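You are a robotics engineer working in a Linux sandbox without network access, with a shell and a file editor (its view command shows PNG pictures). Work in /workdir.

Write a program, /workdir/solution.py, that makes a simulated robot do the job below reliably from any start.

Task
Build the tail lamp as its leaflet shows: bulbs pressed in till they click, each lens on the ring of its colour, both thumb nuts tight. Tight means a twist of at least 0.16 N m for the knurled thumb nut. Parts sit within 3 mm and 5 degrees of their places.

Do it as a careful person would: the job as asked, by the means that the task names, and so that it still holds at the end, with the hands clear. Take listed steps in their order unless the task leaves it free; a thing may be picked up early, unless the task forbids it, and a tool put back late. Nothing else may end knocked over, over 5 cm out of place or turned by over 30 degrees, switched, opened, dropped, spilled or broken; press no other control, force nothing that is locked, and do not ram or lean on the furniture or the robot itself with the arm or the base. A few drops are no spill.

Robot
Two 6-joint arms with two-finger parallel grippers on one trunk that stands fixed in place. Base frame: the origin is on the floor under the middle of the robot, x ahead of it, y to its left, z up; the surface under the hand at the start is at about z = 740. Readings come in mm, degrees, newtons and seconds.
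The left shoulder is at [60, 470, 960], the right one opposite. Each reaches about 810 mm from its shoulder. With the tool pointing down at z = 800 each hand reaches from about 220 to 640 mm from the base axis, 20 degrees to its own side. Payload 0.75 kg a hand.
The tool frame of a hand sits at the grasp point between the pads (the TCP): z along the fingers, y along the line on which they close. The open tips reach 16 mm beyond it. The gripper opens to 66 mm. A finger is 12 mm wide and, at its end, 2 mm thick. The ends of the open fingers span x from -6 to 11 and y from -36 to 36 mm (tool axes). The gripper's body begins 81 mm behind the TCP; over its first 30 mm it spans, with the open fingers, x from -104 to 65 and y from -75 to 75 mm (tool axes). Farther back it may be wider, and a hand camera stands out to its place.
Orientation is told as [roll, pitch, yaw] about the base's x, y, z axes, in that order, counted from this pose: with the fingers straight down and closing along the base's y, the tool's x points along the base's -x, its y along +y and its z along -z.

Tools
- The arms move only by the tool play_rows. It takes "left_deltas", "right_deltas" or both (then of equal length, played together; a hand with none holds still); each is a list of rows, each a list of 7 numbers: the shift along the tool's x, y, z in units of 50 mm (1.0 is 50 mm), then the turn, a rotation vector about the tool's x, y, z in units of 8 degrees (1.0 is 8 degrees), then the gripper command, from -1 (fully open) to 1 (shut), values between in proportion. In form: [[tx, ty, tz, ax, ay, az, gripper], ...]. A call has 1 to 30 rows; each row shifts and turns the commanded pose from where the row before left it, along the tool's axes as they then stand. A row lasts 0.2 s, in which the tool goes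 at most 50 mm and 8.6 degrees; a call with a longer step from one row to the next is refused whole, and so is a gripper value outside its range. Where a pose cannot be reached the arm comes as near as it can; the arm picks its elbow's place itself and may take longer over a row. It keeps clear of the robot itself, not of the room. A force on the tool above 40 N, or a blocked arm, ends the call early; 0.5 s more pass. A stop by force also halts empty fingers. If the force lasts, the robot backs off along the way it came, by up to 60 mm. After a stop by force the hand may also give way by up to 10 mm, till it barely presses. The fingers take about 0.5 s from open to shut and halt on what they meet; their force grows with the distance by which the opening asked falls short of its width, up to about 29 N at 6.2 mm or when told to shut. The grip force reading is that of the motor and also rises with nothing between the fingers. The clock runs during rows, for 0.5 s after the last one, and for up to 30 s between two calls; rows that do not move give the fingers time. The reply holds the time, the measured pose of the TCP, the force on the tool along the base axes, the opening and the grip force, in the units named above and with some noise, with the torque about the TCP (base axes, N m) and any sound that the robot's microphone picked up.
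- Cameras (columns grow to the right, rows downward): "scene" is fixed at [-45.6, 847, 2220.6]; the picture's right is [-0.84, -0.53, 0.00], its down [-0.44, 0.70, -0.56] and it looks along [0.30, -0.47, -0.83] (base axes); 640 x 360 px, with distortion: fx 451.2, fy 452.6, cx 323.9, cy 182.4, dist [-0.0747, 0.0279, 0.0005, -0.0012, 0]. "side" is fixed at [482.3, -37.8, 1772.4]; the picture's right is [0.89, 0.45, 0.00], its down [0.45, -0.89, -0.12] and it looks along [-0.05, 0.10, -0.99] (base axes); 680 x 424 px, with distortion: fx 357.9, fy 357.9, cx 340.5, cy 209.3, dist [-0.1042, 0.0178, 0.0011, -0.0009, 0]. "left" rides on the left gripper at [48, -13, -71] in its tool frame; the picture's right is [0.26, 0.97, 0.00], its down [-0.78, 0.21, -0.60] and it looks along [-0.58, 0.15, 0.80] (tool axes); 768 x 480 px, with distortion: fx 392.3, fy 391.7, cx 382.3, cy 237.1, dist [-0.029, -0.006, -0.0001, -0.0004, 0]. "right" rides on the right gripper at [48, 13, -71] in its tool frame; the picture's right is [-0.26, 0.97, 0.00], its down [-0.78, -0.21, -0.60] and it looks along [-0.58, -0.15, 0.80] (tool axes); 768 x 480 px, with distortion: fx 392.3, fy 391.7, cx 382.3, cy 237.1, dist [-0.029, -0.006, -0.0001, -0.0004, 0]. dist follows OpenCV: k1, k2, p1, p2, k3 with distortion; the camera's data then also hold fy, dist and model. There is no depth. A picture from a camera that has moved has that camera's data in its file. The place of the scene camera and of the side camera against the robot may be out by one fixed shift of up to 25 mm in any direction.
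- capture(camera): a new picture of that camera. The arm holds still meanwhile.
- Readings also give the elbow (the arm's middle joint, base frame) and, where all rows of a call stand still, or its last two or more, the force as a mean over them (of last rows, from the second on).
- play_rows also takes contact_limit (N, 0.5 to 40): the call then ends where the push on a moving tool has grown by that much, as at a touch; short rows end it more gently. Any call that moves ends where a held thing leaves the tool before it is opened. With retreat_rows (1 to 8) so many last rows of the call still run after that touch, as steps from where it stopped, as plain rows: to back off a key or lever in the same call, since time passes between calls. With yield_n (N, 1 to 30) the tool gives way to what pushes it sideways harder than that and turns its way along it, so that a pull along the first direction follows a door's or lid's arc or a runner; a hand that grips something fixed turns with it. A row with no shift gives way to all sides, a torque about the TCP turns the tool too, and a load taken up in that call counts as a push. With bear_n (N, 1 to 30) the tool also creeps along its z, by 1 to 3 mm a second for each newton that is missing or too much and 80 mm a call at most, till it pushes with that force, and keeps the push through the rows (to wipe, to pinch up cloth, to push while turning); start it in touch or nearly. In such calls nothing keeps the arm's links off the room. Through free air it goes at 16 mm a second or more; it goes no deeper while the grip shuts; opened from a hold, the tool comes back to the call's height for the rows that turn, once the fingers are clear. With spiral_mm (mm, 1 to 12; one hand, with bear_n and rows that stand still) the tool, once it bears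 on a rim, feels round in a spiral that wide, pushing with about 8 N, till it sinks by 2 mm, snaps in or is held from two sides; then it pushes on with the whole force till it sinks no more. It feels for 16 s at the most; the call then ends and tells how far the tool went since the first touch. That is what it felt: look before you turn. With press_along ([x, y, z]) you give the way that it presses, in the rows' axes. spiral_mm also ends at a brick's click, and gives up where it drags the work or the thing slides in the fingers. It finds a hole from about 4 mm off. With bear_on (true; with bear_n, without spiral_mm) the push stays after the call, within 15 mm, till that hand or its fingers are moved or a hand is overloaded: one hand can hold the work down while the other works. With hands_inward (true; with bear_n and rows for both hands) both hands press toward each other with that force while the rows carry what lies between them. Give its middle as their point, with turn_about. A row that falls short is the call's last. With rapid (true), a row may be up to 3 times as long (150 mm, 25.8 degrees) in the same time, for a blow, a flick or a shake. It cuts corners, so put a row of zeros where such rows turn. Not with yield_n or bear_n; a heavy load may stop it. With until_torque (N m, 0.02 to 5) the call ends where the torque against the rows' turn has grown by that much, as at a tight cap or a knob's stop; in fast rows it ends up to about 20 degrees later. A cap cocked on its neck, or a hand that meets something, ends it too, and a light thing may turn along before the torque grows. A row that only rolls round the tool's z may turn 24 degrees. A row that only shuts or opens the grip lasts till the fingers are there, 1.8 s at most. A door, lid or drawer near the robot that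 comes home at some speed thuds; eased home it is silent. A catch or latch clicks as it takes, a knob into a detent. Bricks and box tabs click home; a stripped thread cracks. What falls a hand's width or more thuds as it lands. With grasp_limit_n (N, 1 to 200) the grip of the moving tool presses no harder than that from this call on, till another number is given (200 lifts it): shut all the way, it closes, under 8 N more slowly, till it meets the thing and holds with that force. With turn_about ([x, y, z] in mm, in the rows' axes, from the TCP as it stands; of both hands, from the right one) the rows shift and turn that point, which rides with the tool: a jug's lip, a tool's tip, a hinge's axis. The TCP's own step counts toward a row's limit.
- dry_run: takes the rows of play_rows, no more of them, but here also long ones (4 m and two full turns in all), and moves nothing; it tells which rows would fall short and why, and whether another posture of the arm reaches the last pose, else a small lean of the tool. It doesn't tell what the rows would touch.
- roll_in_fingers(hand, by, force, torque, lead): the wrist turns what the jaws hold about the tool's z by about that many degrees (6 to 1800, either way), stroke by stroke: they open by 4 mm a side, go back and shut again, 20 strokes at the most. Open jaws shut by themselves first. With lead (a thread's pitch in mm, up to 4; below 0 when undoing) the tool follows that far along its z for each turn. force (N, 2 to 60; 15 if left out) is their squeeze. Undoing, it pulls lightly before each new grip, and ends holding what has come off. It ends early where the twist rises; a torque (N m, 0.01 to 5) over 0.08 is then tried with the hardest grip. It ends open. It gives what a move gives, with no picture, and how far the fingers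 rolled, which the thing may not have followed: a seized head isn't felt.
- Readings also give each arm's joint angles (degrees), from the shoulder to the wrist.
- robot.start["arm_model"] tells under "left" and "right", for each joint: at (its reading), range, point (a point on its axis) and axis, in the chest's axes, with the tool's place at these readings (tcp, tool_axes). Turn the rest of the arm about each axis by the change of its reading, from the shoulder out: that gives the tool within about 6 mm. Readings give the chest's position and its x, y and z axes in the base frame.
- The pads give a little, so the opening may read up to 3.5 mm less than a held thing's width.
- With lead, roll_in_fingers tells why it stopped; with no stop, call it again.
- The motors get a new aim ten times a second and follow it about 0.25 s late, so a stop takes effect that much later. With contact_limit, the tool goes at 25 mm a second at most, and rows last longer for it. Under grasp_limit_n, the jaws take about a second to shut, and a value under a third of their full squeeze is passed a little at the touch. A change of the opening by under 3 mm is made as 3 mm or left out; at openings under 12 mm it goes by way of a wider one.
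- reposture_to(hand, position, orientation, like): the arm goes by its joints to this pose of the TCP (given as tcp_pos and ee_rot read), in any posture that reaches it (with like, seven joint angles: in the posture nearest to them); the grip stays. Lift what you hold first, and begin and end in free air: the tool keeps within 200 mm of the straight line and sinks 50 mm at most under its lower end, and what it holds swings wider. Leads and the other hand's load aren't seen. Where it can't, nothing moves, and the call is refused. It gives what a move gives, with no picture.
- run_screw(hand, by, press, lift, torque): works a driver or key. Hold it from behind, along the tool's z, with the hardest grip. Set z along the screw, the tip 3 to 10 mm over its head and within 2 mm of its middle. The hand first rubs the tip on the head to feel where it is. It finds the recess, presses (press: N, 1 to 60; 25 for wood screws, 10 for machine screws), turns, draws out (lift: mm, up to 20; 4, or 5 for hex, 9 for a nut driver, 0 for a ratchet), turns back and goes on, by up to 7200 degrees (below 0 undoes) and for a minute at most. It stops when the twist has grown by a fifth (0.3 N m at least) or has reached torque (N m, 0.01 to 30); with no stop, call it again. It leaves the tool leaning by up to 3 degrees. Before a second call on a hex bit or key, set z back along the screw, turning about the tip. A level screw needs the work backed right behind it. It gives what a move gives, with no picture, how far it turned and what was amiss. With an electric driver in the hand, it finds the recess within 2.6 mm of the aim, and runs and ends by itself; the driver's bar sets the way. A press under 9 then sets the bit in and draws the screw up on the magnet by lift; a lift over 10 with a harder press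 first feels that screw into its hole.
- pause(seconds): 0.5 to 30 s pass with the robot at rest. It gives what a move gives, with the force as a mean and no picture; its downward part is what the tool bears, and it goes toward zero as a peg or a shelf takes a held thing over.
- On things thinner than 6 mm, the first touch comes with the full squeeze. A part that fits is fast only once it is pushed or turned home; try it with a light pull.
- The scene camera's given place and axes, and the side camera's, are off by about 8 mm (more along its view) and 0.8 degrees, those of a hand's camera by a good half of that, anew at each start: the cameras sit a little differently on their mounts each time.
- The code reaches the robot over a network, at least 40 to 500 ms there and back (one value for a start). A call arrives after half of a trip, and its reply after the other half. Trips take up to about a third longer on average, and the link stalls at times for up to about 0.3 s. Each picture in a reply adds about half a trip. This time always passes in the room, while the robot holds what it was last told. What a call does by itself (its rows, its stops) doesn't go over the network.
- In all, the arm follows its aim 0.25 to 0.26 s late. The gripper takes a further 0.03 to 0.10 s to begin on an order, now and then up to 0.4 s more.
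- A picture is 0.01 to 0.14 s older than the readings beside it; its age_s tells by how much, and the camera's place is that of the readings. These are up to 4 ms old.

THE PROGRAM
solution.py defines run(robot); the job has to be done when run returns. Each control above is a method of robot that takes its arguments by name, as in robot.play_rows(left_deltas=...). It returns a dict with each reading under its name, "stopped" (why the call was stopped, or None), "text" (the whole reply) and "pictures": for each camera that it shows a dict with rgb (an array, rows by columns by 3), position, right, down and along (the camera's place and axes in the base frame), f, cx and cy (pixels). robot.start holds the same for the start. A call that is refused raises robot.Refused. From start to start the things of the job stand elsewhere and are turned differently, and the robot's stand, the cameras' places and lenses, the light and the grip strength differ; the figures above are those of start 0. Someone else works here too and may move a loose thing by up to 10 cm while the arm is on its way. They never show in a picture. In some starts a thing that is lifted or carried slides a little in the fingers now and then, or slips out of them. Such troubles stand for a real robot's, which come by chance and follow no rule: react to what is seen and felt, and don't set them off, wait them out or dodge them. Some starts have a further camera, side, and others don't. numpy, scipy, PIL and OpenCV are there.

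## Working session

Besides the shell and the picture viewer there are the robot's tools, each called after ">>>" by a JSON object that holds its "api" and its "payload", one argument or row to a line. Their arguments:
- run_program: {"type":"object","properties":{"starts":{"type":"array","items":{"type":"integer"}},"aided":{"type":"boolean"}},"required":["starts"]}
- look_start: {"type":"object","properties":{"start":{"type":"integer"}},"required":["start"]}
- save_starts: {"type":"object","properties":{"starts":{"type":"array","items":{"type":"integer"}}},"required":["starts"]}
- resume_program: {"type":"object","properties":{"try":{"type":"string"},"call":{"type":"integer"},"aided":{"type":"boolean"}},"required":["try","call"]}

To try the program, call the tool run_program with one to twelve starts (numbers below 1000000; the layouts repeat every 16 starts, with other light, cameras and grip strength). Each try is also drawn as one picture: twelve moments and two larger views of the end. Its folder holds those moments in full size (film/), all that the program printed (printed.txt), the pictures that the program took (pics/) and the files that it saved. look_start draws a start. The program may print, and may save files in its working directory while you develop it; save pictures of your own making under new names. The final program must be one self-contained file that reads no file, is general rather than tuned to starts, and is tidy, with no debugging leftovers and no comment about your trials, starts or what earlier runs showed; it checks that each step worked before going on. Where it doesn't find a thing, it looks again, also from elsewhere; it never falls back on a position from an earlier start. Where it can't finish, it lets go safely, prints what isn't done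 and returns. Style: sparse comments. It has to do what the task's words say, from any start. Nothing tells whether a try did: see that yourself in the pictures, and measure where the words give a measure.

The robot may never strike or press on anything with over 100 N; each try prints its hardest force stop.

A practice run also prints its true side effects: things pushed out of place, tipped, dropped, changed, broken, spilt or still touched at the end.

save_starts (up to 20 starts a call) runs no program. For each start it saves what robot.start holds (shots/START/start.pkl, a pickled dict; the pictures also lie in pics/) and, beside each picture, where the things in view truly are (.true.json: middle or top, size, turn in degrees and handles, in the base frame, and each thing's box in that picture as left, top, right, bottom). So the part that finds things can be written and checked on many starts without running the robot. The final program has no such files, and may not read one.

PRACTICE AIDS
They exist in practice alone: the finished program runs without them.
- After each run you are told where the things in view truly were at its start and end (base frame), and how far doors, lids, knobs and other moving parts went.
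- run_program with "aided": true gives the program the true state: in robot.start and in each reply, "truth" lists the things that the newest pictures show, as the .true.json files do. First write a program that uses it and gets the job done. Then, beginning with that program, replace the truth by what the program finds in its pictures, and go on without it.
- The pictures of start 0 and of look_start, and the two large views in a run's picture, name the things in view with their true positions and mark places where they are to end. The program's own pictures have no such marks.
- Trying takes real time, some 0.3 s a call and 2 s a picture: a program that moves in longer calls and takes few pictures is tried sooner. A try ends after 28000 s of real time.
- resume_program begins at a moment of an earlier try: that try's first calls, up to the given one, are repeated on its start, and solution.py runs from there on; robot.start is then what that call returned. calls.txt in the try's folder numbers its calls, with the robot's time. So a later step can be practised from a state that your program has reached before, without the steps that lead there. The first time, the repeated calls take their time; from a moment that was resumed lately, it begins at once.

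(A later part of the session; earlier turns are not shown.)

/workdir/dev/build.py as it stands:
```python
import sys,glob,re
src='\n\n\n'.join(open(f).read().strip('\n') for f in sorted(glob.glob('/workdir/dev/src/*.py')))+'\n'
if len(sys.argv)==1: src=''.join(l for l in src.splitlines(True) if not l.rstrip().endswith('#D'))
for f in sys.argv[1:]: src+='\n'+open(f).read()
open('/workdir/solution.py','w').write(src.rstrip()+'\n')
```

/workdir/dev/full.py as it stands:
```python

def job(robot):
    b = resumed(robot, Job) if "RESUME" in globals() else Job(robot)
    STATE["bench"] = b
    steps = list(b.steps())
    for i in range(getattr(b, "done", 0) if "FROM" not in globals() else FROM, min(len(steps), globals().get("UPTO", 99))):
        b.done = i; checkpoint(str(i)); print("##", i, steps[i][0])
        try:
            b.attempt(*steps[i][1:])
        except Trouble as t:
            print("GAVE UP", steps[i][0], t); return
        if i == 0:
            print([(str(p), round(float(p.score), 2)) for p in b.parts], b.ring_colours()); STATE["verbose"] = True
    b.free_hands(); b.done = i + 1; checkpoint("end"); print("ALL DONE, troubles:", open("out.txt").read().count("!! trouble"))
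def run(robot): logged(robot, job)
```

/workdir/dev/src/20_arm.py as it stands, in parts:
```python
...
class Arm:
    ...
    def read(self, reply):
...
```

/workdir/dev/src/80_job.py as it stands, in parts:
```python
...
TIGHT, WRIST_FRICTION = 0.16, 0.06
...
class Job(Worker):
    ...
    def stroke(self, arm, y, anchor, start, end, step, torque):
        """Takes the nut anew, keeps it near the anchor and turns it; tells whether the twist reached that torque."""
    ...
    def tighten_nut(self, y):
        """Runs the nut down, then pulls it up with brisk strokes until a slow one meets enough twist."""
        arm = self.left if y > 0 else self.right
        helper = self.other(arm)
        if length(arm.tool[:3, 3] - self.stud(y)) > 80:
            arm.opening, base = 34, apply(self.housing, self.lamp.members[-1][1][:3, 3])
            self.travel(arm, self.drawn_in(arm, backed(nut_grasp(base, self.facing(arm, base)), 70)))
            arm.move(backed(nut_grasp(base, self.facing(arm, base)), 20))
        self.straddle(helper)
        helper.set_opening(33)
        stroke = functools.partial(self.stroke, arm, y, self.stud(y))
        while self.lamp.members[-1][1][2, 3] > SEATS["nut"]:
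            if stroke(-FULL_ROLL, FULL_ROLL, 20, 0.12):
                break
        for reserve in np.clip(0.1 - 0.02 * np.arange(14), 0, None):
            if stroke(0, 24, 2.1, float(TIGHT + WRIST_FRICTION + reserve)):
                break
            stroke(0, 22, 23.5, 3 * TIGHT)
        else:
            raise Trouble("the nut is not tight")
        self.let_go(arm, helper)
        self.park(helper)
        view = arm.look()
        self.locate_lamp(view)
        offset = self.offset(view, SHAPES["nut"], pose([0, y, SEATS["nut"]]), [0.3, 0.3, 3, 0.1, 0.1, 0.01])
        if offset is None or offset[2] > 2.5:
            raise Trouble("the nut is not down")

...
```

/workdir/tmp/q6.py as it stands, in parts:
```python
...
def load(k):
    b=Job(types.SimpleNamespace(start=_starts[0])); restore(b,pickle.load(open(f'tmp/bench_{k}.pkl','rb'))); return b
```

```bash
cd /workdir && for f in dev/tight*.py dev/full2.py; do echo "## $f"; cat $f; done; ls runs | tail -40; cat dev/res.py
```

```text
## dev/tight.py


def true_turn(b, arm, y):
    arm.look(); T = STATE["last"]["truth"]
    h = [t for t in T if "housing" in t["name"]]; n = [t for t in T if "thumb" in t["name"]]
    n = min(n, key=lambda t: length(np.subtract(t["centre"], b.stud(y))))
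    return round(wrap(h[0]["yaw"] - n["yaw"]), 1), n["centre"][2]
def job(robot):
    b = resumed(robot, Job); STATE["verbose"] = False
    y = STUD if b.done == 12 else -STUD
    arm = b.left if y > 0 else b.right; helper = b.other(arm)
    b.straddle(helper); helper.set_opening(33); anchor = b.stud(y)
    while b.stroke(arm, y, anchor, -FULL_ROLL, FULL_ROLL, 20, 0.12) < 0.12:
        print("@ spin", true_turn(b, arm, y)); checkpoint("s%d" % STATE["calls"])
    print("@ first stop", true_turn(b, arm, y)); checkpoint("T")
    for tq in (0.08, 0.1, 0.12, 0.14, 0.16, 0.18, 0.2, 0.22, 0.25, 0.3, 0.3, 0.3, 0.3):
        felt = b.stroke(arm, y, anchor, 0, 24, 3, tq)
        print("@ heave", tq, "stop" if felt == tq else round(felt, 2), true_turn(b, arm, y))
    arm.roll_to(0); b.squeeze(arm, 22, "nut"); curve = []
    for a in range(3, 61, 3):
        arm.roll_to(a, 3); curve.append(round(arm.torque[2], 2))
    print("@ curve", *curve, STATE["last"][arm.side + "_grasp_force"]); arm.set_opening(34); print("@", true_turn(b, arm, y)); curve = []
    for a in range(63, 91, 3):
        arm.roll_to(a, 3); curve.append(round(arm.torque[2], 2))
    print("@ free", *curve)
def run(robot): logged(robot, job)
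## dev/tight2.py


def true_turn(b, arm, y):
    arm.look(); T = STATE["last"]["truth"]
    h = [t for t in T if "housing" in t["name"]]; n = [t for t in T if "thumb" in t["name"]]
    if not h or not n: return None
    n = min(n, key=lambda t: length(np.subtract(t["centre"], b.stud(y))))
    return round((h[0]["yaw"] - n["yaw"]) % 360), h[0]["yaw"]
def grab(b, arm, y, start):
    arm.roll_to(start)
    shape, seat = b.lamp.members[-1]; T = b.housing @ seat
    share, found = refit(arm.look(), shape, T, T, [3, 3, 0.5, 0.1, 0.1, 0.01], (2, 1.2, 0.8, 0.5), 0.78)
    b.follow(y, found[:3, 3]); b.reach(arm, nut_grasp(found[:3, 3], heading(-arm.tool[:3, 0])), "nut"); arm.relax()
    b.squeeze(arm, 22, "nut")
def job(robot):
    b = resumed(robot, Job); STATE["verbose"] = False
    y = STUD if b.done == 12 else -STUD
    arm = b.left if y > 0 else b.right
    arm.play(arm.still())
    for start, end in PLAN:
        grab(b, arm, y, start)
        print("@ grip", STATE["last"][arm.side + "_grasp_force"], arm.torque[2], true_turn(b, arm, y))
        for a in np.arange(start, end + 0.1 * np.sign(end - start), 4 * np.sign(end - start))[1:]:
            arm.roll_to(a, 4.1); t = [arm.torque[2]]
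            for _ in range(2): arm.play(arm.still()); t.append(arm.torque[2])
            print("@", int(a), "tq", round(np.mean(t), 3), t, "w", arm.width, "F", arm.force, true_turn(b, arm, y))
        arm.set_opening(34); arm.relax(); t = []
        for a in (4, 8, 12, 16):
            arm.roll_to(end + a * np.sign(end - start), 4.1); t.append(arm.torque[2])
        print("@ free", np.array(t), true_turn(b, arm, y))
def run(robot): logged(robot, job)
## dev/tight3.py


def true_turn(b, arm, y):
    arm.look(); T = STATE["last"]["truth"]
    h = [t for t in T if "housing" in t["name"]]; n = [t for t in T if "thumb" in t["name"]]
    if not h or not n: return None
    n = min(n, key=lambda t: length(np.subtract(t["centre"], b.stud(y))))
    return round((h[0]["yaw"] - n["yaw"] - BASE) % 360 + BASE), n["centre"][2], h[0]["yaw"]
def grab(b, arm, y, start, dx=0, dz=0):
    arm.roll_to(start)
    shape, seat = b.lamp.members[-1]; T = b.housing @ seat
    share, found = refit(arm.look(), shape, T, T, [3, 3, 0.5, 0.1, 0.1, 0.01], (2, 1.2, 0.8, 0.5), 0.78)
    b.follow(y, found[:3, 3]); b.reach(arm, nut_grasp(found[:3, 3] + dz * Z, heading(-arm.tool[:3, 0])) @ pose(-dx * X), "nut"); arm.relax()
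    held = apply(inverse(arm.tool), found[:3, 3])
    b.squeeze(arm, 22, "nut")
    return held
def drop(b, arm, y, held):
    b.follow(y, apply(arm.tool, held * [1, 0, 1])); arm.set_opening(34); arm.relax()
def job(robot):
    b = resumed(robot, Job); STATE["verbose"] = False
    y = STUD if b.done == 12 else -STUD
    arm = b.left if y > 0 else b.right
    arm.play(arm.still())
    for start, end, step, tq in PLAN:
        held = grab(b, arm, y, start); t0, w0 = arm.torque[2], arm.width
        if step == "rif":
            r = b.robot.roll_in_fingers(hand=arm.side, by=end - start, force=60, torque=tq, lead=1.0); arm.read(r); arm.opening = arm.width; arm.resync()
            print("@ text", r["text"][:600].replace("\n", " | ")); stop = None
        else:
            stop = arm.roll_to(end, step, **({"until_torque": tq} if tq else {})) and arm.stopped
        t1, w1, roll = arm.torque[2], arm.width, arm.roll
        drop(b, arm, y, held)
        print("@", (start, end, step, tq), "held", held.round(1), "t", t0, t1, "w", w0, w1, "rolled", round(roll - start), true_turn(b, arm, y), stop)
def run(robot): logged(robot, job)
## dev/tight4.py


def true_turn(b, arm, y):
    arm.look(); T = STATE["last"]["truth"]
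    h = [t for t in T if "housing" in t["name"]]; n = [t for t in T if "thumb" in t["name"]]; z = [t for t in T if "bezel" in t["name"]]
    n = min(n, key=lambda t: length(np.subtract(t["centre"], b.stud(y))))
    STATE["bezel"] = z and (z[0]["centre"][2], z[0].get("tilt"), z[0].get("foot_top_z"))
    return round(h[0]["yaw"] - n["yaw"])
ZERO = globals().get("ZERO", {})
def depth(b, arm, y): return round(wrap(true_turn(b, arm, y) - ZERO[y] - 60) + 60)
def grab(b, arm, y, start):
    arm.roll_to(start)
    T = b.housing @ pose([0, y, 27])
    share, found = refit(arm.look(), SHAPES["nut"], T, T, [3, 3, 0.5, 0.1, 0.1, 0.01], (2, 1.2, 0.8, 0.5), 0.78)
    b.follow(y, found[:3, 3]); b.reach(arm, nut_grasp(found[:3, 3], heading(-arm.tool[:3, 0])), "nut"); arm.relax()
    b.squeeze(arm, 22, "nut")
def fine(b, arm, y, start, end, limit=9):
    grab(b, arm, y, start); out = []; s = np.sign(end - start); t = []
    for a in np.arange(start, end + 0.1 * s, 6 * s)[1:]:
        arm.roll_to(a, 3.1); t.append(arm.torque[2]); out.append(f"{depth(b, arm, y)}:{t[-1] * 100:.0f}")
        if len(t) > 1 and np.mean(t[-2:]) > limit: break
    arm.set_opening(34); arm.relax(); print("@", arm.side, *out, STATE["bezel"])
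    return np.mean(t[-2:]) > limit
def spin6(b, y):
    arm = b.left if y > 0 else b.right; helper = b.other(arm)
    b.straddle(helper); helper.set_opening(33); anchor = b.stud(y); ZERO[y] = true_turn(b, arm, y) + 1965; print("@ zero", ZERO)
    for i in range(6): b.stroke(arm, y, anchor, -FULL_ROLL, FULL_ROLL - 100 * (i == 5), 20, 0.12)
    return arm, helper
def onto(b, y):
    arm = b.left if y > 0 else b.right; helper = b.other(arm)
    arm.opening, base = 34, apply(b.housing, [0, y, SEATS["nut"]])
    b.travel(arm, b.drawn_in(arm, backed(nut_grasp(base, b.facing(arm, base)), 70)))
    arm.move(backed(nut_grasp(base, b.facing(arm, base)), 20))
    b.straddle(helper); helper.set_opening(33)
    return arm, helper
def job(robot):
    b = resumed(robot, Job); STATE["verbose"] = False
    y = STUD; arm, helper = spin6(b, y)
    for _ in range(5):
        if fine(b, arm, y, -42, 42, 0.17): break
    checkpoint("a")
    for _ in range(3):
        d = depth(b, arm, y) - 70
        if d > 5: fine(b, arm, y, 30, 30 - min(d, 72))
    b.let_go(arm, helper); b.park(helper); b.locate_lamp(arm.look()); checkpoint("b")
    y = -STUD; b.attempt(b.start_nut, y); arm, helper = spin6(b, y); checkpoint("c")
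    for _ in range(4): fine(b, arm, y, -42, 42, 0.3)
    checkpoint("d"); b.let_go(arm, helper); b.park(helper); b.locate_lamp(arm.look())
    y = STUD; arm, helper = onto(b, y); checkpoint("e")
    for _ in range(3): fine(b, arm, y, -24, 24, 0.33)
    print("done")
def run(robot): logged(robot, job)
## dev/tight5.py


def true_turn(b, arm, y):
    arm.look(); T = STATE["last"]["truth"]
    h = [t for t in T if "housing" in t["name"]]; n = [t for t in T if "thumb" in t["name"]]; z = [t for t in T if "bezel" in t["name"]]
    n = min(n, key=lambda t: length(np.subtract(t["centre"], b.stud(y))))
    STATE["bezel"] = z and (z[0]["centre"][2], z[0].get("tilt"), z[0].get("foot_top_z"))
    return round(h[0]["yaw"] - n["yaw"])
ZERO = globals().get("ZERO", {})
def depth(b, arm, y): return round(wrap(true_turn(b, arm, y) - ZERO[y] - 60) + 60)
def grab(b, arm, y, start):
    arm.roll_to(start)
    T = b.housing @ pose([0, y, 27])
    share, found = refit(arm.look(), SHAPES["nut"], T, T, [3, 3, 0.5, 0.1, 0.1, 0.01], (2, 1.2, 0.8, 0.5), 0.78)
    b.follow(y, found[:3, 3]); b.reach(arm, nut_grasp(found[:3, 3], heading(-arm.tool[:3, 0])), "nut"); arm.relax()
    b.squeeze(arm, 22, "nut")
def fine(b, arm, y, start, end, limit=9):
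    grab(b, arm, y, start); out = []; s = np.sign(end - start); t = []
    for a in np.arange(start, end + 0.1 * s, 6 * s)[1:]:
        arm.roll_to(a, 3.1); t.append(arm.torque[2]); out.append(f"{depth(b, arm, y)}:{t[-1] * 100:.0f}")
        if len(t) > 1 and np.mean(t[-2:]) > limit: break
    arm.set_opening(34); arm.relax(); print("@", arm.side, *out, STATE["bezel"])
    return np.mean(t[-2:]) > limit
def spin6(b, y):
    arm = b.left if y > 0 else b.right; helper = b.other(arm)
    hold(b, helper, -y); anchor = b.stud(y); ZERO[y] = true_turn(b, arm, y) + 1965; print("@ zero", ZERO)
    for i in range(6): b.stroke(arm, y, anchor, -FULL_ROLL, FULL_ROLL - 100 * (i == 5), 20, 0.12)
    return arm, helper
def onto(b, y):
    arm = b.left if y > 0 else b.right; helper = b.other(arm)
    arm.opening, base = 34, apply(b.housing, [0, y, SEATS["nut"]])
    b.travel(arm, b.drawn_in(arm, backed(nut_grasp(base, b.facing(arm, base)), 70)))
    arm.move(backed(nut_grasp(base, b.facing(arm, base)), 20))
    b.straddle(helper); helper.set_opening(33)
    return arm, helper
def hold(b, arm, y):
    arm.opening, base = 40, apply(b.housing, [0, y, 20 if y < 0 else 27])
    b.travel(arm, b.drawn_in(arm, backed(nut_grasp(base, b.facing(arm, base)), 70))); b.locate_lamp(arm.look())
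    base = apply(b.housing, [0, y, 20 if y < 0 else 27]); yaw = heading(b.housing[:3, 0]) + 90 * np.sign(-y)
    arm.move(backed(nut_grasp(base, yaw), 30)); b.reach(arm, nut_grasp(base, yaw), "stud"); arm.set_opening(0); print("@ hold", arm.width)
def job(robot):
    b = resumed(robot, Job); STATE["verbose"] = False
    for y in (STUD, -STUD):
        b.attempt(b.start_nut, y); arm, helper = spin6(b, y); checkpoint("c%d" % y)
        any(fine(b, arm, y, -42, 42, 0.25) for _ in range(4))
        b.let_go(arm, helper); b.park(helper); b.locate_lamp(arm.look())
    print("done")
def run(robot): logged(robot, job)
## dev/tight6.py


def true_turn(b, arm, y):
    arm.look(); T = STATE["last"]["truth"]
    h = [t for t in T if "housing" in t["name"]]; n = [t for t in T if "thumb" in t["name"]]; z = [t for t in T if "bezel" in t["name"]]
    n = min(n, key=lambda t: length(np.subtract(t["centre"], b.stud(y))))
    STATE["bezel"] = z and (z[0]["centre"][2], z[0].get("tilt"), z[0].get("foot_top_z"))
    return round(h[0]["yaw"] - n["yaw"])
ZERO = globals().get("ZERO", {})
def depth(b, arm, y): return round(wrap(true_turn(b, arm, y) - ZERO[y] - 60) + 60)
def grab(b, arm, y, start):
    arm.roll_to(start)
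    T = b.housing @ pose([0, y, 27])
    share, found = refit(arm.look(), SHAPES["nut"], T, T, [3, 3, 0.5, 0.1, 0.1, 0.01], (2, 1.2, 0.8, 0.5), 0.78)
    b.follow(y, found[:3, 3]); b.reach(arm, nut_grasp(found[:3, 3], heading(-arm.tool[:3, 0])), "nut"); arm.relax()
    b.squeeze(arm, 22, "nut")
def fine(b, arm, y, start, end, limit=9):
    grab(b, arm, y, start); out = []; s = np.sign(end - start); t = []
    for a in np.arange(start, end + 0.1 * s, 6 * s)[1:]:
        arm.roll_to(a, 3.1); t.append(arm.torque[2]); out.append(f"{depth(b, arm, y)}:{t[-1] * 100:.0f}")
        if len(t) > 1 and np.mean(t[-2:]) > limit: break
    arm.set_opening(34); arm.relax(); print("@", arm.side, *out, STATE["bezel"])
    return np.mean(t[-2:]) > limit
def spin6(b, y):
    arm = b.left if y > 0 else b.right; helper = b.other(arm)
    hold(b, helper, -y); anchor = b.stud(y); ZERO[y] = true_turn(b, arm, y) + 1965; print("@ zero", ZERO)
    for i in range(6): b.stroke(arm, y, anchor, -FULL_ROLL, FULL_ROLL - 100 * (i == 5), 20, 0.12)
    return arm, helper
def onto(b, y):
    arm = b.left if y > 0 else b.right; helper = b.other(arm)
    arm.opening, base = 34, apply(b.housing, [0, y, SEATS["nut"]])
    b.travel(arm, b.drawn_in(arm, backed(nut_grasp(base, b.facing(arm, base)), 70)))
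    arm.move(backed(nut_grasp(base, b.facing(arm, base)), 20))
    b.straddle(helper); helper.set_opening(33)
    return arm, helper
def hold(b, arm, y):
    arm.opening, base = 40, apply(b.housing, [0, y, 20 if y < 0 else 27])
    b.travel(arm, b.drawn_in(arm, backed(nut_grasp(base, b.facing(arm, base)), 70))); b.locate_lamp(arm.look())
    base = apply(b.housing, [0, y, 20 if y < 0 else 27]); yaw = heading(b.housing[:3, 0]) + 90 * np.sign(-y)
    arm.move(backed(nut_grasp(base, yaw), 30)); b.reach(arm, nut_grasp(base, yaw), "stud"); arm.set_opening(0); print("@ hold", arm.width)
def job(robot):
    b = resumed(robot, Job); STATE["verbose"] = False
    y, arm = STUD, b.left; anchor = b.stud(y); ZERO[y] = 1781
    b.stroke(arm, y, anchor, -80, 80, 20, 0.12); out = [depth(b, arm, y)]
    for _ in range(12):
        out.append((b.stroke(arm, y, anchor, 0, 22, 23.5, 0.48), depth(b, arm, y))); print("@", out[-1])
    print("@", out)
def run(robot): logged(robot, job)
## dev/full2.py


def true_turn(b, arm, y):
    arm.look(); T = STATE["last"].get("truth") or []
    h = [t for t in T if "housing" in t["name"]]; n = [t for t in T if "thumb" in t["name"]]
    if not h or not n: return None
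    n = min(n, key=lambda t: length(np.subtract(t["centre"], b.stud(y))))
    return round((h[0]["yaw"] - n["yaw"]) % 360), n["centre"][2]
def measure(b, y):
    arm = b.left if y > 0 else b.right; helper = b.other(arm)
    b.park(arm); b.park(helper); b.find_lamp(arm)
    arm.opening, base = 34, apply(b.housing, [0, y, SEATS["nut"]])
    b.travel(arm, b.drawn_in(arm, backed(nut_grasp(base, b.facing(arm, base)), 70)))
    arm.move(backed(nut_grasp(base, b.facing(arm, base)), 20))
    b.straddle(helper); helper.set_opening(33)
    arm.roll_to(20); T = b.housing @ pose([0, y, SEATS["nut"]])
    share, found = refit(arm.look(), SHAPES["nut"], T, T, [3, 3, 0.5, 0.1, 0.1, 0.01], (2, 1.2, 0.8, 0.5), 0.78)
    b.follow(y, found[:3, 3]); b.reach(arm, nut_grasp(found[:3, 3], heading(-arm.tool[:3, 0])), "nut"); arm.relax()
    before = true_turn(b, arm, y); b.squeeze(arm, 22, "nut"); t = []
    for a in range(16, -33, -4):
        arm.roll_to(a, 4.1); t.append(-arm.torque[2])
    arm.set_opening(34); arm.relax(); after = true_turn(b, arm, y); f = []
    for a in (-36, -40, -44, -48):
        arm.roll_to(a, 4.1); f.append(-arm.torque[2])
    print("@ undo", arm.side, before, after, np.array(t), "free", np.array(f))
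    b.let_go(arm, helper)
def job(robot):
    b = Job(robot); STATE["bench"] = b
    for i, step in enumerate(b.steps()):
        b.done = i; checkpoint(str(i)); print("##", i, step[0])
        try:
            b.attempt(*step[1:])
        except Trouble as t:
            print("GAVE UP", step[0], t); return
        STATE["verbose"] = True
    b.free_hands(); b.done = i + 1; checkpoint("end")
    for y in (STUD, -STUD):
        try: measure(b, y)
        except Trouble as t: print("@ no measure", t); b.free_hands()
    print("ALL DONE, troubles:", open("out.txt").read().count("!! trouble"))
def run(robot): logged(robot, job)
039_start119
039_start120
039_start121
039_start122
040_start123
040_start124
040_start125
040_start126
040_start127
040_start128
040_start129
040_start130
040_start131
040_start132
040_start133
040_start134
041_start127
041_start128
042_start128
043_start128
044_start118
044_start122
044_start127
044_start128
044_start129
044_start134
044_start60
044_start95
045_start95
046_start95
047_start95
048_start95
049_start118
049_start122
049_start127
049_start128
049_start129
049_start134
049_start60
049_start95
# usage: res.py run:checkpoint|run:vINDEX ... [NAME=value ...] -> writes tmp/resume.py and builds
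import sys,pickle,glob,base64,zlib,os
blobs=[];extra=''
for a in sys.argv[1:]:
    if '=' in a: extra+=a+'\n'; continue
    n,c=a.split(':'); d=glob.glob(f'/workdir/runs/{n}*')[0]; D=pickle.load(open(d+'/log.pkl','rb'))
    blob=D['views'][int(c[1:])]['state'] if c[0]=='v' else dict(D['checks'])[c]
    blobs.append(base64.b64encode(zlib.compress(blob))); print('resume',os.path.basename(d),'call',pickle.loads(blob)['calls'])
open('/workdir/tmp/resume.py','w').write(f'RESUME = {blobs!r}\n'+extra)
os.system('cd /workdir && python dev/build.py dev/log.py tmp/resume.py '+os.environ.get('JOB','dev/full.py'))
```

```bash
cd /workdir && grep -h "^@ undo" runs/044_*/out.txt -A1 | cut -c1-220; echo; for r in 045_start95 046_start95 047_start95; do echo $r; grep "^@" runs/$r/out.txt | cut -c1-220; done
```

```text
@ undo left (307, 774.0) (305, 774.0) [0.07 0.11 0.18 0.24 0.31 0.25 0.19 0.11 0.06 0.04 0.19 0.24 0.27] free [-0.   -0.    0.02 -0.03]
  view 163 c926 r find_lamp measure
--
@ undo left (216, 774.0) (215, 774.0) [0.21 0.16 0.16 0.09 0.1  0.19 0.26 0.21 0.13 0.15 0.16 0.11 0.07] free [ 0.02  0.02  0.03 -0.01]
  view 161 c891 r find_lamp measure
--
@ undo right (304, 774.0) (294, 774.0) [0.06 0.16 0.27 0.24 0.29 0.24 0.2  0.15 0.15 0.05 0.15 0.21 0.23] free [ 0.03 -0.01  0.04  0.02]
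ALL DONE, troubles: 2
--
@ undo left (102, 774.0) (100, 774.0) [0.08 0.16 0.13 0.07 0.16 0.24 0.25 0.23 0.19 0.18 0.11 0.1  0.19] free [ 0.01  0.03 -0.   -0.  ]
  view 157 c929 r find_lamp measure
--
@ undo right (137, 774.0) (107, 774.0) [0.13 0.08 0.05 0.06 0.18 0.25 0.21 0.24 0.21 0.19 0.19 0.19 0.19] free [-0.02  0.01 -0.   -0.02]
ALL DONE, troubles: 1
--
@ undo left (332, 774.0) (330, 774.0) [0.2  0.17 0.12 0.07 0.09 0.15 0.25 0.21 0.22 0.16 0.19 0.12 0.1 ] free [ 0.02 -0.01  0.03  0.01]
  view 173 c1002 r find_lamp measure
--
@ undo right (50, 774.0) (31, 774.0) [0.15 0.1  0.07 0.1  0.14 0.25 0.24 0.23 0.21 0.14 0.25 0.19 0.14] free [-0.01 -0.02  0.01 -0.02]
ALL DONE, troubles: 1
--
@ undo left (304, 774.0) (302, 774.0) [0.12 0.03 0.1  0.26 0.28 0.26 0.18 0.17 0.09 0.05 0.13 0.2  0.32] free [ 0.04  0.04  0.03 -0.  ]
  view 167 c914 r find_lamp measure
--
@ undo left (108, 774.0) (106, 774.0) [0.11 0.22 0.37 0.3  0.3  0.22 0.19 0.16 0.13 0.24 0.27 0.29 0.27] free [ 0.05 -0.01 -0.   -0.01]
  view 148 c846 r find_lamp measure
--
@ undo right (115, 774.0) (71, 774.0) [0.18 0.16 0.21 0.16 0.17 0.19 0.14 0.2  0.16 0.16 0.15 0.2  0.16] free [-0.03  0.01  0.02  0.04]
ALL DONE, troubles: 2

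045_start95
@ zero {136.0: 1765}
@ left -111:4 -105:2 -99:3 -93:1 -87:0 -81:-1 -75:2 -69:0 -63:1 -57:5 -51:3 -45:4 -39:1 -33:4 (763.0, 0, [759.0, 767.0])
@ left -28:6 -22:2 -16:1 -9:2 -4:5 3:3 9:-2 15:2 21:0 26:5 33:5 39:6 45:3 51:3 (763.0, 0, [759.0, 767.0])
@ left 57:3 62:5 69:0 75:-2 81:4 87:6 93:1 98:13 103:12 109:18 114:20 (764.0, 0, [760.0, 768.0])
@ left 109:-17 103:-12 97:-8 91:-5 84:-7 78:-8 72:-1 (763.0, 0, [759.0, 768.0])
@ zero {136.0: 1765, -136.0: 1835}
@ right -112:5 -106:4 -101:7 -95:7 -89:3 -82:-2 -77:4 -71:5 -65:7 -59:1 -54:6 -47:6 -42:11 -36:7 (763.0, 0, [759.0, 767.0])
@ right -31:3 -24:4 -19:6 -13:3 -8:9 -2:10 5:7 10:15 16:13 22:12 27:14 32:12 38:9 44:17 (763.0, 0, [759.0, 767.0])
@ right 49:21 53:22 60:9 66:14 72:6 78:18 83:20 89:28 93:29 94:23 94:13 94:13 94:33 97:36 (763.0, 0, [759.0, 767.0])
@ right 101:18 105:24 106:6 106:12 108:22 112:27 115:29 116:34 (763.0, 0, [759.0, 767.0])
@ left 75:20 80:27 86:24 89:33 90:26 91:24 91:14 91:12 (763.0, 0, [759.0, 767.0])
@ left 91:19 91:14 91:13 91:33 91:28 92:26 92:17 92:17 (763.0, 0, [759.0, 767.0])
@ left 93:30 93:18 93:8 93:22 93:34 93:28 93:21 93:11 (763.0, 0, [759.0, 767.0])
046_start95
@ zero {-136.0: 1839}
@ 16
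@ right 18:17 21:20 23:19 26:21 28:17 28:30 (752.0, 0, [748.0, 756.0])
047_start95
@ hold 5.0
@ zero {136.0: 1781}
@ left -119:6 -113:2 -107:2 -101:8 -95:9 -89:4 -83:5 -77:2 -71:4 -65:5 -59:3 -53:6 -47:5 -41:5 (752.0, 0, [748.0, 756.0])
@ left -37:2 -31:2 -25:3 -19:4 -12:2 -7:3 -1:9 5:10 11:15 16:18 21:24 26:25 27:35 (752.0, 0, [748.0, 756.0])
@ hold 21.8
@ zero {136.0: 1781, -136.0: 1839}
@ right -116:3 -110:0 -104:1 -97:4 -92:2 -85:-4 -80:0 -74:2 -68:0 -62:6 -56:3 -50:8 -43:0 -38:5 (752.0, 0, [748.0, 756.0])
@ right -33:5 -27:0 -21:4 -15:1 -9:2 -3:3 3:4 8:6 14:12 19:16 23:20 28:23 29:33 (752.0, 0, [748.0, 756.0])
```

```bash
cd /workdir && python tmp/nt3.py 045 046 047 048 | sed 's/\[tr\]//g' | cut -c1-400; python - <<'EOF'
import pickle
for d in ('runs/047_start95','runs/045_start95'):
    D=pickle.load(open(d+'/log.pkl','rb')); V=D['views']
    print(d)
    for t in V[-1]['truth']:
        if any(k in t['name'] for k in ('thumb','bezel','housing')): print(t)
EOF
ls runs/047_start95 runs/047_start95/film | head -40
```

```text
t95 l ±2 bad4 first -1982: -128 -122 -116 -110 -104 -98 -92 -86 -80 -74 -68 -62 -56 -50 -46 -40 -34 -26 -22 -14 -8 -2 4 8 16 22 28 34 40 -316 -308 -302 -296 -290 -284 -280 -274 -268 -264 96 92 86 80 74 66 61 55 55 55 58 63 68 72 72 74 74 74 74 74 74 74 74 74 74 74 76 76 76 76 76 76 76 76
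t95 r ±2 bad0 first -1973: -120 -114 -109 -103 -97 -90 -85 -79 -73 -67 -62 -55 -50 -44 -39 -32 -27 -21 -16 -10 -3 2 8 14 19 24 30 36 41 45 52 58 64 70 75 81 85 86 86 86 86 89 93 97 98 98 100 104 107 108
t95 r ±16 bad0 first -1961: -118[st] 20 22 25 27 30 32 32
t95 l ±2 bad0 first -1973: -127 -121 -115 -109 -103 -97 -91 -85 -79 -73 -67 -61 -55 -49 -45 -39 -33 -27 -20 -15 -9 -3 3 8 13 18 19
t95 r ±3 bad3 first -1966: -116 -110 -104 -98 -92 -86 -80 -74 -68 -62 -56 -50 -44 -38 -34 -28 -22 -16 -10 -4 2 8 14 18 22
t95 l ±70 bad0 first -71: -71[st] 71 71[st] 71 71[st] 71 71[st] 71 71[st] 71 71[st] 71 71[st] 71 71[st] 71 70[st] 71 71[st] 71 71[st] 71 71[st] 71 71[st] 71
runs/047_start95
{'name': 'tail lamp housing', 'centre': [397.0, -24.0, 757.0], 'size': [312.0, 96.0, 34.0], 'yaw': -96.0, 'tilt': 0, 'foot_top_z': [740.0, 774.0]}
{'name': 'chrome bezel', 'centre': [530.0, -40.0, 752.0], 'size': [301.0, 74.0, 8.0], 'yaw': -93.0, 'tilt': 0, 'foot_top_z': [748.0, 756.0]}
{'name': 'knurled thumb nut', 'centre': [418.0, 110.0, 774.0], 'size': [22.0, 22.0, 15.0], 'yaw': -102.0, 'tilt': 0, 'foot_top_z': [767.0, 782.0]}
{'name': 'knurled thumb nut', 'centre': [391.0, -160.0, 774.0], 'size': [22.0, 22.0, 15.0], 'yaw': -164.0, 'tilt': 0, 'foot_top_z': [767.0, 782.0]}
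runs/045_start95
{'name': 'tail lamp housing', 'centre': [408.0, 3.0, 757.0], 'size': [312.0, 96.0, 34.0], 'yaw': -101.0, 'tilt': 0, 'foot_top_z': [740.0, 774.0]}
{'name': 'chrome bezel', 'centre': [414.0, 2.0, 763.0], 'size': [301.0, 74.0, 8.0], 'yaw': -101.0, 'tilt': 0, 'foot_top_z': [759.0, 767.0]}
{'name': 'knurled thumb nut', 'centre': [440.0, 135.0, 774.0], 'size': [22.0, 22.0, 15.0], 'yaw': -159.0, 'tilt': 0, 'foot_top_z': [767.0, 782.0]}
{'name': 'knurled thumb nut', 'centre': [390.0, -132.0, 774.0], 'size': [22.0, 22.0, 15.0], 'yaw': 108.0, 'tilt': 0, 'foot_top_z': [767.0, 782.0]}
runs/047_start95:
calls.txt
film
film.png
log.pkl
out.txt
pics
printed.txt
solution.py

runs/047_start95/film:
00_110s.png
01_132s.png
02_148s.png
03_177s.png
04_197s.png
05_233s.png
06_259s.png
07_305s.png
08_341s.png
09_400s.png
10_448s.png
11_518s.png
```

```bash
cd /workdir && python tmp/nt3.py 041 042 043 044 | sed 's/\[tr\]//g' | cut -c1-500; grep -n "def tighten_nut" -A28 runs/044_start95/solution.py; grep "^@" runs/043_start128/out.txt | cut -c1-260; python - <<'EOF'
import pickle,glob
for d in sorted(glob.glob('runs/049_*'))[:4]:
    D=pickle.load(open(d+'/log.pkl','rb')); V=D['views']; out=[]
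    for v in V:
        if v['tag'][0] in('stroke','tighten_nut','straddle'):
            T=v['truth'] or []
            b=[t for t in T if 'bezel' in t['name']]; h=[t for t in T if 'housing' in t['name']]
            if b and h: out.append(f"{v['side'][0]}{v['tag'][0][3]}:{b[0]['foot_top_z'][0]-759:.0f},{b[0]['centre'][2]-763:.0f},{b[0]['foot_top_z'][1]-767:.0f}/{h[0]['foot_top_z'][1]-774:.0f}")
    print(d,*out)
EOF
```

```text
127 l ±15 bad0 first -1966: -16[.12!] 127[.3] 129[.3] 130[.3] 131[.3] 132[.3] 133[.3] 134[ti]
127 r ±16 bad0 first -1964: -19[.12!] 56[.3] 63[.3] 67[.3] 70[.3] 73[.3] 74[.3] 77[ti]
128 l ±17 bad0 first -1964: -18[.12!] 126[.3] 130[.3] 130[.3] 132[.3] 134[.3] 134[.3] 136[.3] 136[.3] 136[.3] 140[.3] 140[.12!] 142[.3] 142[.3] 142[.3] 142[.3] 144[.3] 144[.3] 146[.3] 146[.3] 146[.3] 146[.3] 146[.12!] 146[.3] 146[.3] 148[.3] 148[.3] 150[.3] 148[.3] 150[.3] 150[.3] 150[.3] 152[.3] 152[ti]
128 r ±10 bad0 first -1964: -51[.3] -28[.3] -11[.3] 10[.3] 19[.3] 40[.3] 45[.3] 45[.3] 47[.3] 51[.3] 72[ti]
128 r ±1 bad7 first -57: -57 -54 -49 -46 -42 -38 -36 -33 -29 -26 -23 -20 -17 -17 -16 -13 -10 -11 -11 -10 -6 -2 1 5 9 12 15 18 29 33 -324 40 44 44 44 45 48 51 54 57 61 63 64 64 65 65 64 64 64 66 69 69 69 69 69 66 64 61 57 53 49 45 41 37 33 29 25 21 17 17
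128 r ±20 bad0 first -50: -50 -46 -20 20 22 24 36 36 54 68 74 94 110 112 112
118 l ±13 bad0 first -1967: -14[.12!] 142[.32!] 147[.22!] 148[ti] 148 146
118 r ±8 bad0 first -1972: -46[.12!] -9[.32] 67[.32] 78[.22!] 80[ti]
122 l ±8 bad0 first -1972: -24[.12!] 114[.32] 128[st] 172[.12!] 170[.32!] 172[.22!] 172[ti] 172 170
122 r ±15 bad0 first -1966: -16[.12!] 34[.32] 84[.32] 102[.12!] 110[.32] 112[.32] 116[.22!] 116[ti] 116 106
127 l ±15 bad0 first -1966: -16[.12!] 99[.32] 126[.32] 128[.22!] 128[ti] 128 127
127 r ±16 bad0 first -1964: -17[.12!] 52[.32] 96[.32] 107[st] 106[.12!] 106[.32] 106[.32] 107[.22] 106[.12!] 106[.32] 107[.32] 106[.22!] 106[ti] 106 76
128 l ±16 bad0 first -1964: -17[.12!] 140[.32] 148[.32] 149[.22!] 150[ti] 150 148
128 r ±15 bad0 first -1965: -16[.12!] 29[.32] 98[.32] 120[st] 120[.12!] 120[.32] 129[.32] 131[.22!] 132[ti] 132 113
129 l ±14 bad0 first -1966: -28[.12!] 100[.32] 140[.32] 160[.12!] 146[.32] 164[.12!] 164[st] 164[.12!] 164[st] 166[.12!] 166[.32]
134 l ±19 bad0 first -1962: -20[.12!] 130[.32] 150[.32] 152[.22!] 152[ti] 152 150
134 r ±17 bad0 first -1964: -26[.32] 56[.32] 66[.22!] 68[ti]
t60 l ±15 bad0 first -1965: -16[.12!] 128[st] 139[.12!] 143[.32] 161[.32] 163[.12!] 162[.32] 163[st] 163[st] 164[st]
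t95 l ±14 bad0 first -1966: -14[.12!] 100[st] 138[.12!] 126[st] 140[.12!] 142[.32!] 142[.22!] 142[ti] 142 140
t95 r ±17 bad0 first -1960: -21[.12!] 19[.32!] 60[.22!] 74[ti] 74 30
1927:    def tighten_nut(self, y):
1928-        """Runs the nut down, pulls it up with brisk strokes and proves it with a slow one."""
1929-        arm = self.left if y > 0 else self.right
1930-        helper = self.other(arm)
1931-        if length(arm.tool[:3, 3] - self.stud(y)) > 80:
1932-            arm.opening, base = 34, apply(self.housing, self.lamp.members[-1][1][:3, 3])
1933-            self.travel(arm, self.drawn_in(arm, backed(nut_grasp(base, self.facing(arm, base)), 70)))
1934-            arm.move(backed(nut_grasp(base, self.facing(arm, base)), 20))
1935-        self.straddle(helper)
1936-        helper.set_opening(33)
1937-        stroke = functools.partial(self.stroke, arm, y, self.stud(y))
1938-        for _ in range(14):
1939-            if stroke(-FULL_ROLL, FULL_ROLL, 20, 0.12):
1940-                for _ in range(2):
1941-                    if stroke(-60, 60, 21, 2 * TIGHT):
1942-                        break
1943-                if stroke(-20, 20, 2.1, TIGHT + WRIST_FRICTION):
1944-                    break
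1945-        else:
1946-            raise Trouble("the nut is not tight")
1947-        self.let_go(arm, helper)
1948-        self.park(helper)
1949-        view = arm.look()
1950-        self.locate_lamp(view)
1951-        offset = self.offset(view, SHAPES["nut"], pose([0, y, SEATS["nut"]]), [0.3, 0.3, 3, 0.1, 0.1, 0.01])
1952-        if offset is None or offset[2] > 2.5:
1953-            raise Trouble("the nut is not down")
1954-
1955-    def put_back(self):
@ (-30, 28, 2.1, 0.06) held [ 1.4 -0.7 18.2] t -0.03 -0.08 w 22.3 22.3 rolled 3 (230, 775.0, -102.0) stopped in row 3 (right hand): the torque grew by the amount asked; the commanded pose is now the measured one
@ (-30, 28, 2.1, 0.08) held [ 4.6  0.4 19.8] t -0.01 -0.07 w 22.3 22.3 rolled 5 (235, 775.0, -102.0) stopped in row 4 (right hand): the torque grew by the amount asked; the commanded pose is now the measured one
@ (-30, 28, 2.1, 0.1) held [ 2.4 -0.3 18.6] t 0.02 -0.09 w 22.0 22.0 rolled 26 (260, 775.0, -103.0) stopped in row 14 (right hand): the torque grew by the amount asked; the commanded pose is now the measured one
@ (-30, 28, 2.1, 0.12) held [ 3.1  0.2 19.8] t 0.05 0.13 w 22.0 21.8 rolled 58 (300, 774.0, -104.0) False
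@ (-30, 28, 2.1, 0.14) held [ 1.8  0.2 16.8] t 0.0 -0.08 w 21.8 21.8 rolled 4 (302, 774.0, -104.0) stopped in row 3 (right hand): the torque grew by the amount asked; the commanded pose is now the measured one
@ (-30, 28, 2.1, 0.16) held [ 2.7 -0.6 18.4] t 0.02 -0.05 w 21.8 21.8 rolled 4 (304, 774.0, -104.0) stopped in row 3 (right hand): the torque grew by the amount asked; the commanded pose is now the measured one
@ (-30, 28, 2.1, 0.18) held [ 2.1  0.1 18.8] t -0.03 -0.14 w 21.8 21.8 rolled 16 (316, 774.0, -104.0) stopped in row 10 (right hand): the torque grew by the amount asked; the commanded pose is now the measured one
@ (-30, 28, 2.1, 0.2) held [ 2.8 -0.5 18.7] t -0.04 -0.09 w 22.3 21.8 rolled 19 (316, 774.0, -105.0) stopped in row 10 (right hand): the torque grew by the amount asked; the commanded pose is now the measured one
@ (-30, 28, 2.1, 0.22) held [ 1.1  0.7 18.1] t -0.01 -0.1 w 22.3 21.8 rolled 39 (335, 774.0, -106.0) stopped in row 22 (right hand): the torque grew by the amount asked; the commanded pose is now the measured one
@ (-30, 28, 2.1, 0.24) held [ 2.  -0.5 18. ] t -0.02 -0.05 w 22.0 21.8 rolled 25 (348, 774.0, -107.0) stopped in row 13 (right hand): the torque grew by the amount asked; the commanded pose is now the measured one
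@ (-30, 28, 2.1, 0.27) held [ 3.3  0.4 18.5] t 0.0 0.11 w 22.0 21.8 rolled 58 (355, 774.0, -108.0) False
@ (-60, 60, 20, 0.4) held [ 2.4  0.5 18.7] t 0.05 0.23 w 21.8 21.8 rolled 120 (375, 774.0, -110.0) False
@ (-60, 60, 20, 0.4) held [ 3.  -0.7 18. ] t 0.04 0.13 w 22.0 22.0 rolled 120 (390, 774.0, -112.0) False
@ (-60, 60, 20, 0.4) held [ 1.9 -0.2 20.2] t 0.0 0.18 w 22.0 22.3 rolled 120 (392, 774.0, -112.0) False
@ text clock: 2050.1 | left_tcp_pos: [523.0, 176.7, 775.4] | left_ee_rot: [1.9, -16.6, -101.2] | left_force: [-0.8, 0.7, -0.2] | left_mean force: [-1.19, 0.65, -0.81] | left_ft_torque: [0.02, -0.02, -0.21] | left_width: 32.2 | left_grasp_force: 20.7 | left_joi
@ (-20, 70, 'rif', 0.3) held [ 3.  -0.2 20.6] t -0.01 -0.02 w 21.8 34.5 rolled 90 (392, 774.0, -112.0) None
runs/049_start118 ra:0,0,0/0 lo:0,0,0/0 lo:0,0,0/0 lo:0,0,0/0 lo:0,0,0/0 lo:0,0,0/0 lo:0,0,0/0 lo:0,0,0/0 lo:0,0,0/0 lo:0,0,0/0 lo:0,0,0/0 lo:0,0,0/0 lo:0,0,0/0 lh:0,0,0/0 la:0,0,0/0 ra:0,0,0/0 la:0,0,0/0 ro:0,0,0/0 ro:0,0,0/0 ro:0,0,0/0 ro:0,0,0/0 ro:0,0,0/0 ro:0,0,0/0 ro:0,0,0/0 ro:0,0,0/0 ro:0,0,0/0 ro:0,0,0/0 ro:0,0,0/0 ro:0,0,0/0 ro:0,0,0/0 ro:0,0,0/0 ro:0,0,0/0 ro:0,0,0/0 ro:0,0,0/0 rh:0,0,0/0 la:0,0,0/0 ra:0,0,0/0
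runs/049_start122 ra:0,0,0/0 lo:0,0,0/0 lo:0,0,0/0 lo:0,0,0/0 lo:0,0,0/0 lo:0,0,0/0 lo:0,0,0/0 lo:0,0,0/0 lo:0,0,0/0 lo:0,0,0/0 lo:0,0,0/0 lo:0,0,0/0 lo:0,0,0/0 lo:0,0,0/0 lo:0,0,0/0 lo:0,0,0/0 lo:0,0,0/0 lo:0,0,0/0 lo:0,0,0/0 lh:0,0,0/0 la:0,0,0/0 ro:0,0,0/0 ro:0,0,0/0 ro:0,0,0/0 ro:0,0,0/0 ro:0,0,0/0 ro:0,0,0/0 ro:0,0,0/0 ro:0,0,0/0 ro:0,0,0/0 ro:0,0,0/0 ro:0,0,0/0 ro:0,0,0/0 rh:0,0,0/0
runs/049_start127 ra:0,0,0/0 lo:0,0,0/0 lo:0,0,0/0 lo:0,0,0/0 lo:0,0,0/0 lo:0,0,0/0 lo:0,0,0/0 lo:0,0,0/0 lo:0,0,1/0 lo:0,0,1/0 lo:0,0,1/0 lo:0,0,1/0 lo:0,0,1/0 lo:0,0,1/0 lo:0,0,1/0 lo:0,0,1/0 lo:0,0,1/0 lo:0,0,1/0 lo:0,0,1/0 lo:0,0,1/0 lo:0,0,1/0 lo:0,0,1/0 lo:0,0,1/0 lo:0,0,1/0 lo:0,0,1/0 lo:0,0,0/0 lo:0,0,0/0 lo:0,0,0/0 lo:0,0,0/0 lh:0,0,0/0 la:0,0,0/0 ro:0,0,0/0 ro:0,0,0/0 ro:0,0,0/0 ro:0,0,0/0 ro:0,0,0/0 ro:0,0,0/0 ro:0,0,0/0 ro:0,0,0/0 ro:0,0,0/0 ro:0,0,0/0 ro:0,0,0/0 ro:0,0,0/0 ro:0,0,0/0 ro:0,0,0/0 ro:0,0,0/0 ro:0,0,0/0 ro:0,0,0/0 ro:0,0,0/0 rh:0,0,0/0
runs/049_start128 ra:0,0,0/0 lo:0,0,0/0 lo:0,0,0/0 lo:0,0,0/0 lo:0,0,0/0 lo:0,0,0/0 lo:0,0,0/0 lo:0,0,0/0 lo:0,0,1/0 lo:0,0,1/0 lo:0,0,1/0 lo:0,0,1/0 lo:0,0,1/0 lo:0,0,1/0 lo:0,0,1/0 lo:0,0,1/0 lo:0,0,1/0 lo:0,0,1/0 lo:0,0,1/0 lo:0,0,1/0 lo:0,0,1/0 lo:0,0,1/0 lo:0,0,1/0 lo:0,0,1/0 lo:0,0,1/0 lo:0,0,1/0 lo:0,0,1/0 lo:0,0,1/0 lo:0,0,1/0 lh:0,0,1/0 la:0,0,1/0 ra:0,0,1/0 la:0,0,1/0 ro:0,0,1/0 ro:0,0,1/0 ro:0,0,1/0 ro:0,0,1/0 ro:0,0,1/0 ro:0,0,1/0 ro:0,0,0/0 ro:0,0,0/0 ro:0,0,0/0 ro:0,0,0/0 ro:0,0,0/0 ro:0,0,0/0 ro:0,0,0/0 ro:0,0,0/0 ro:0,0,0/0 ro:0,0,0/0 ro:0,0,0/0 ro:0,0,0/0 ro:0,0,0/0 ro:0,0,0/0 rh:0,0,0/0
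```

```bash
cd /workdir && cp -r dev/src tmp/src_049 && python - <<'EOF'
p='dev/src/80_job.py'
s=open(p).read()
old='''        for reserve in np.clip(0.1 - 0.02 * np.arange(14), 0, None):
            if stroke(0, 24, 2.1, float(TIGHT + WRIST_FRICTION + reserve)):
                break
            stroke(0, 22, 23.5, 3 * TIGHT)
'''
new='''        for reserve in np.clip(0.12 - 0.03 * np.arange(12), 0, None):
            stroke(-18, 18, 20, 3 * TIGHT)
            if stroke(-18, 18, 2.1, float(TIGHT + WRIST_FRICTION + reserve)):
                break
'''
assert old in s
open(p,'w').write(s.replace(old,new))
EOF
grep -n "def roll_to" -A16 dev/src/20_arm.py; grep -n "def play" -A22 dev/src/20_arm.py; timeout 550 python dev/mock.py; python dev/build.py dev/log.py dev/full.py
```

```text
228:    def roll_to(self, roll, step=22, **options):
229-        """Turns the last joint alone; tells whether the twist stopped it."""
230-        by = roll - self.roll
231-        n = int(abs(by) / step) + 1
232-        self.aim = self.aim @ pose(R=rot(Z * by))
233-        try:
234-            self.play([[0.0] * 5 + [float(by / n / 8), self.grip]] * n + self.still(), **options)
235-        except Trouble:
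236-            if "torque" not in self.stopped:
237-                raise
238-        return bool(self.stopped)
239-
240-    def look(self):
241-        picture = self.robot.capture(camera=self.side)["pictures"][self.side]
242-        self.reading = camera_pose(picture) @ inverse(self.mount)
243-        return View(picture, self)
244-
120:    def play(self, rows, **options):
121-        for i in range(0, len(rows), 30):
122-            self.read(self.robot.play_rows(**{self.side + "_deltas": rows[i:i + 30]}, **options))
123-            if self.stopped:
124-                self.resync()
125-                raise Trouble(f"the {self.side} arm was stopped: {self.stopped}")
126-
127-    def set_opening(self, opening, **options):
128-        self.opening = opening
129-        self.play(self.still(3), **options)
130-
131-    def way(self, start, goal, speed, by_joints=False):
132-        """Joint angles row by row, along a straight line or straight in the joints."""
133-        step = untwist(inverse(start) @ goal)
134-        first, last = self.motors(start), self.motors(goal)
135-        n = int(max(length(step[:3]), 4.5 * length(step[3:]), 3.5 * np.abs(last - first).max()) / speed) + 1
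136-        shares = np.arange(1, n + 1) / n
137-        if n > 3:
138-            shares = 0.6 * shares + 0.4 * shares ** 2 * (3 - 2 * shares)
139-        return [first + s * (last - first) if by_joints else self.motors(between(start, goal, s)) for s in shares]
140-
141-    def course(self, goals, speed, by_joints=False):
142-        """Rows through the goals, with each joint's aim ahead of it by its dead band; also each joint's last step."""
1 19 ; 2 36 ; 3 51 ; 4 86 ; 5 113 ; 6 140 ; 7 158 ; 8 177 ; 9 194 ; 10 222 ; 11 245 ; 12 373 ; 13 390 ; 14 519 ; 15 519 ; ok
4 47 ; 5 74 ; 6 101 ; ok
```

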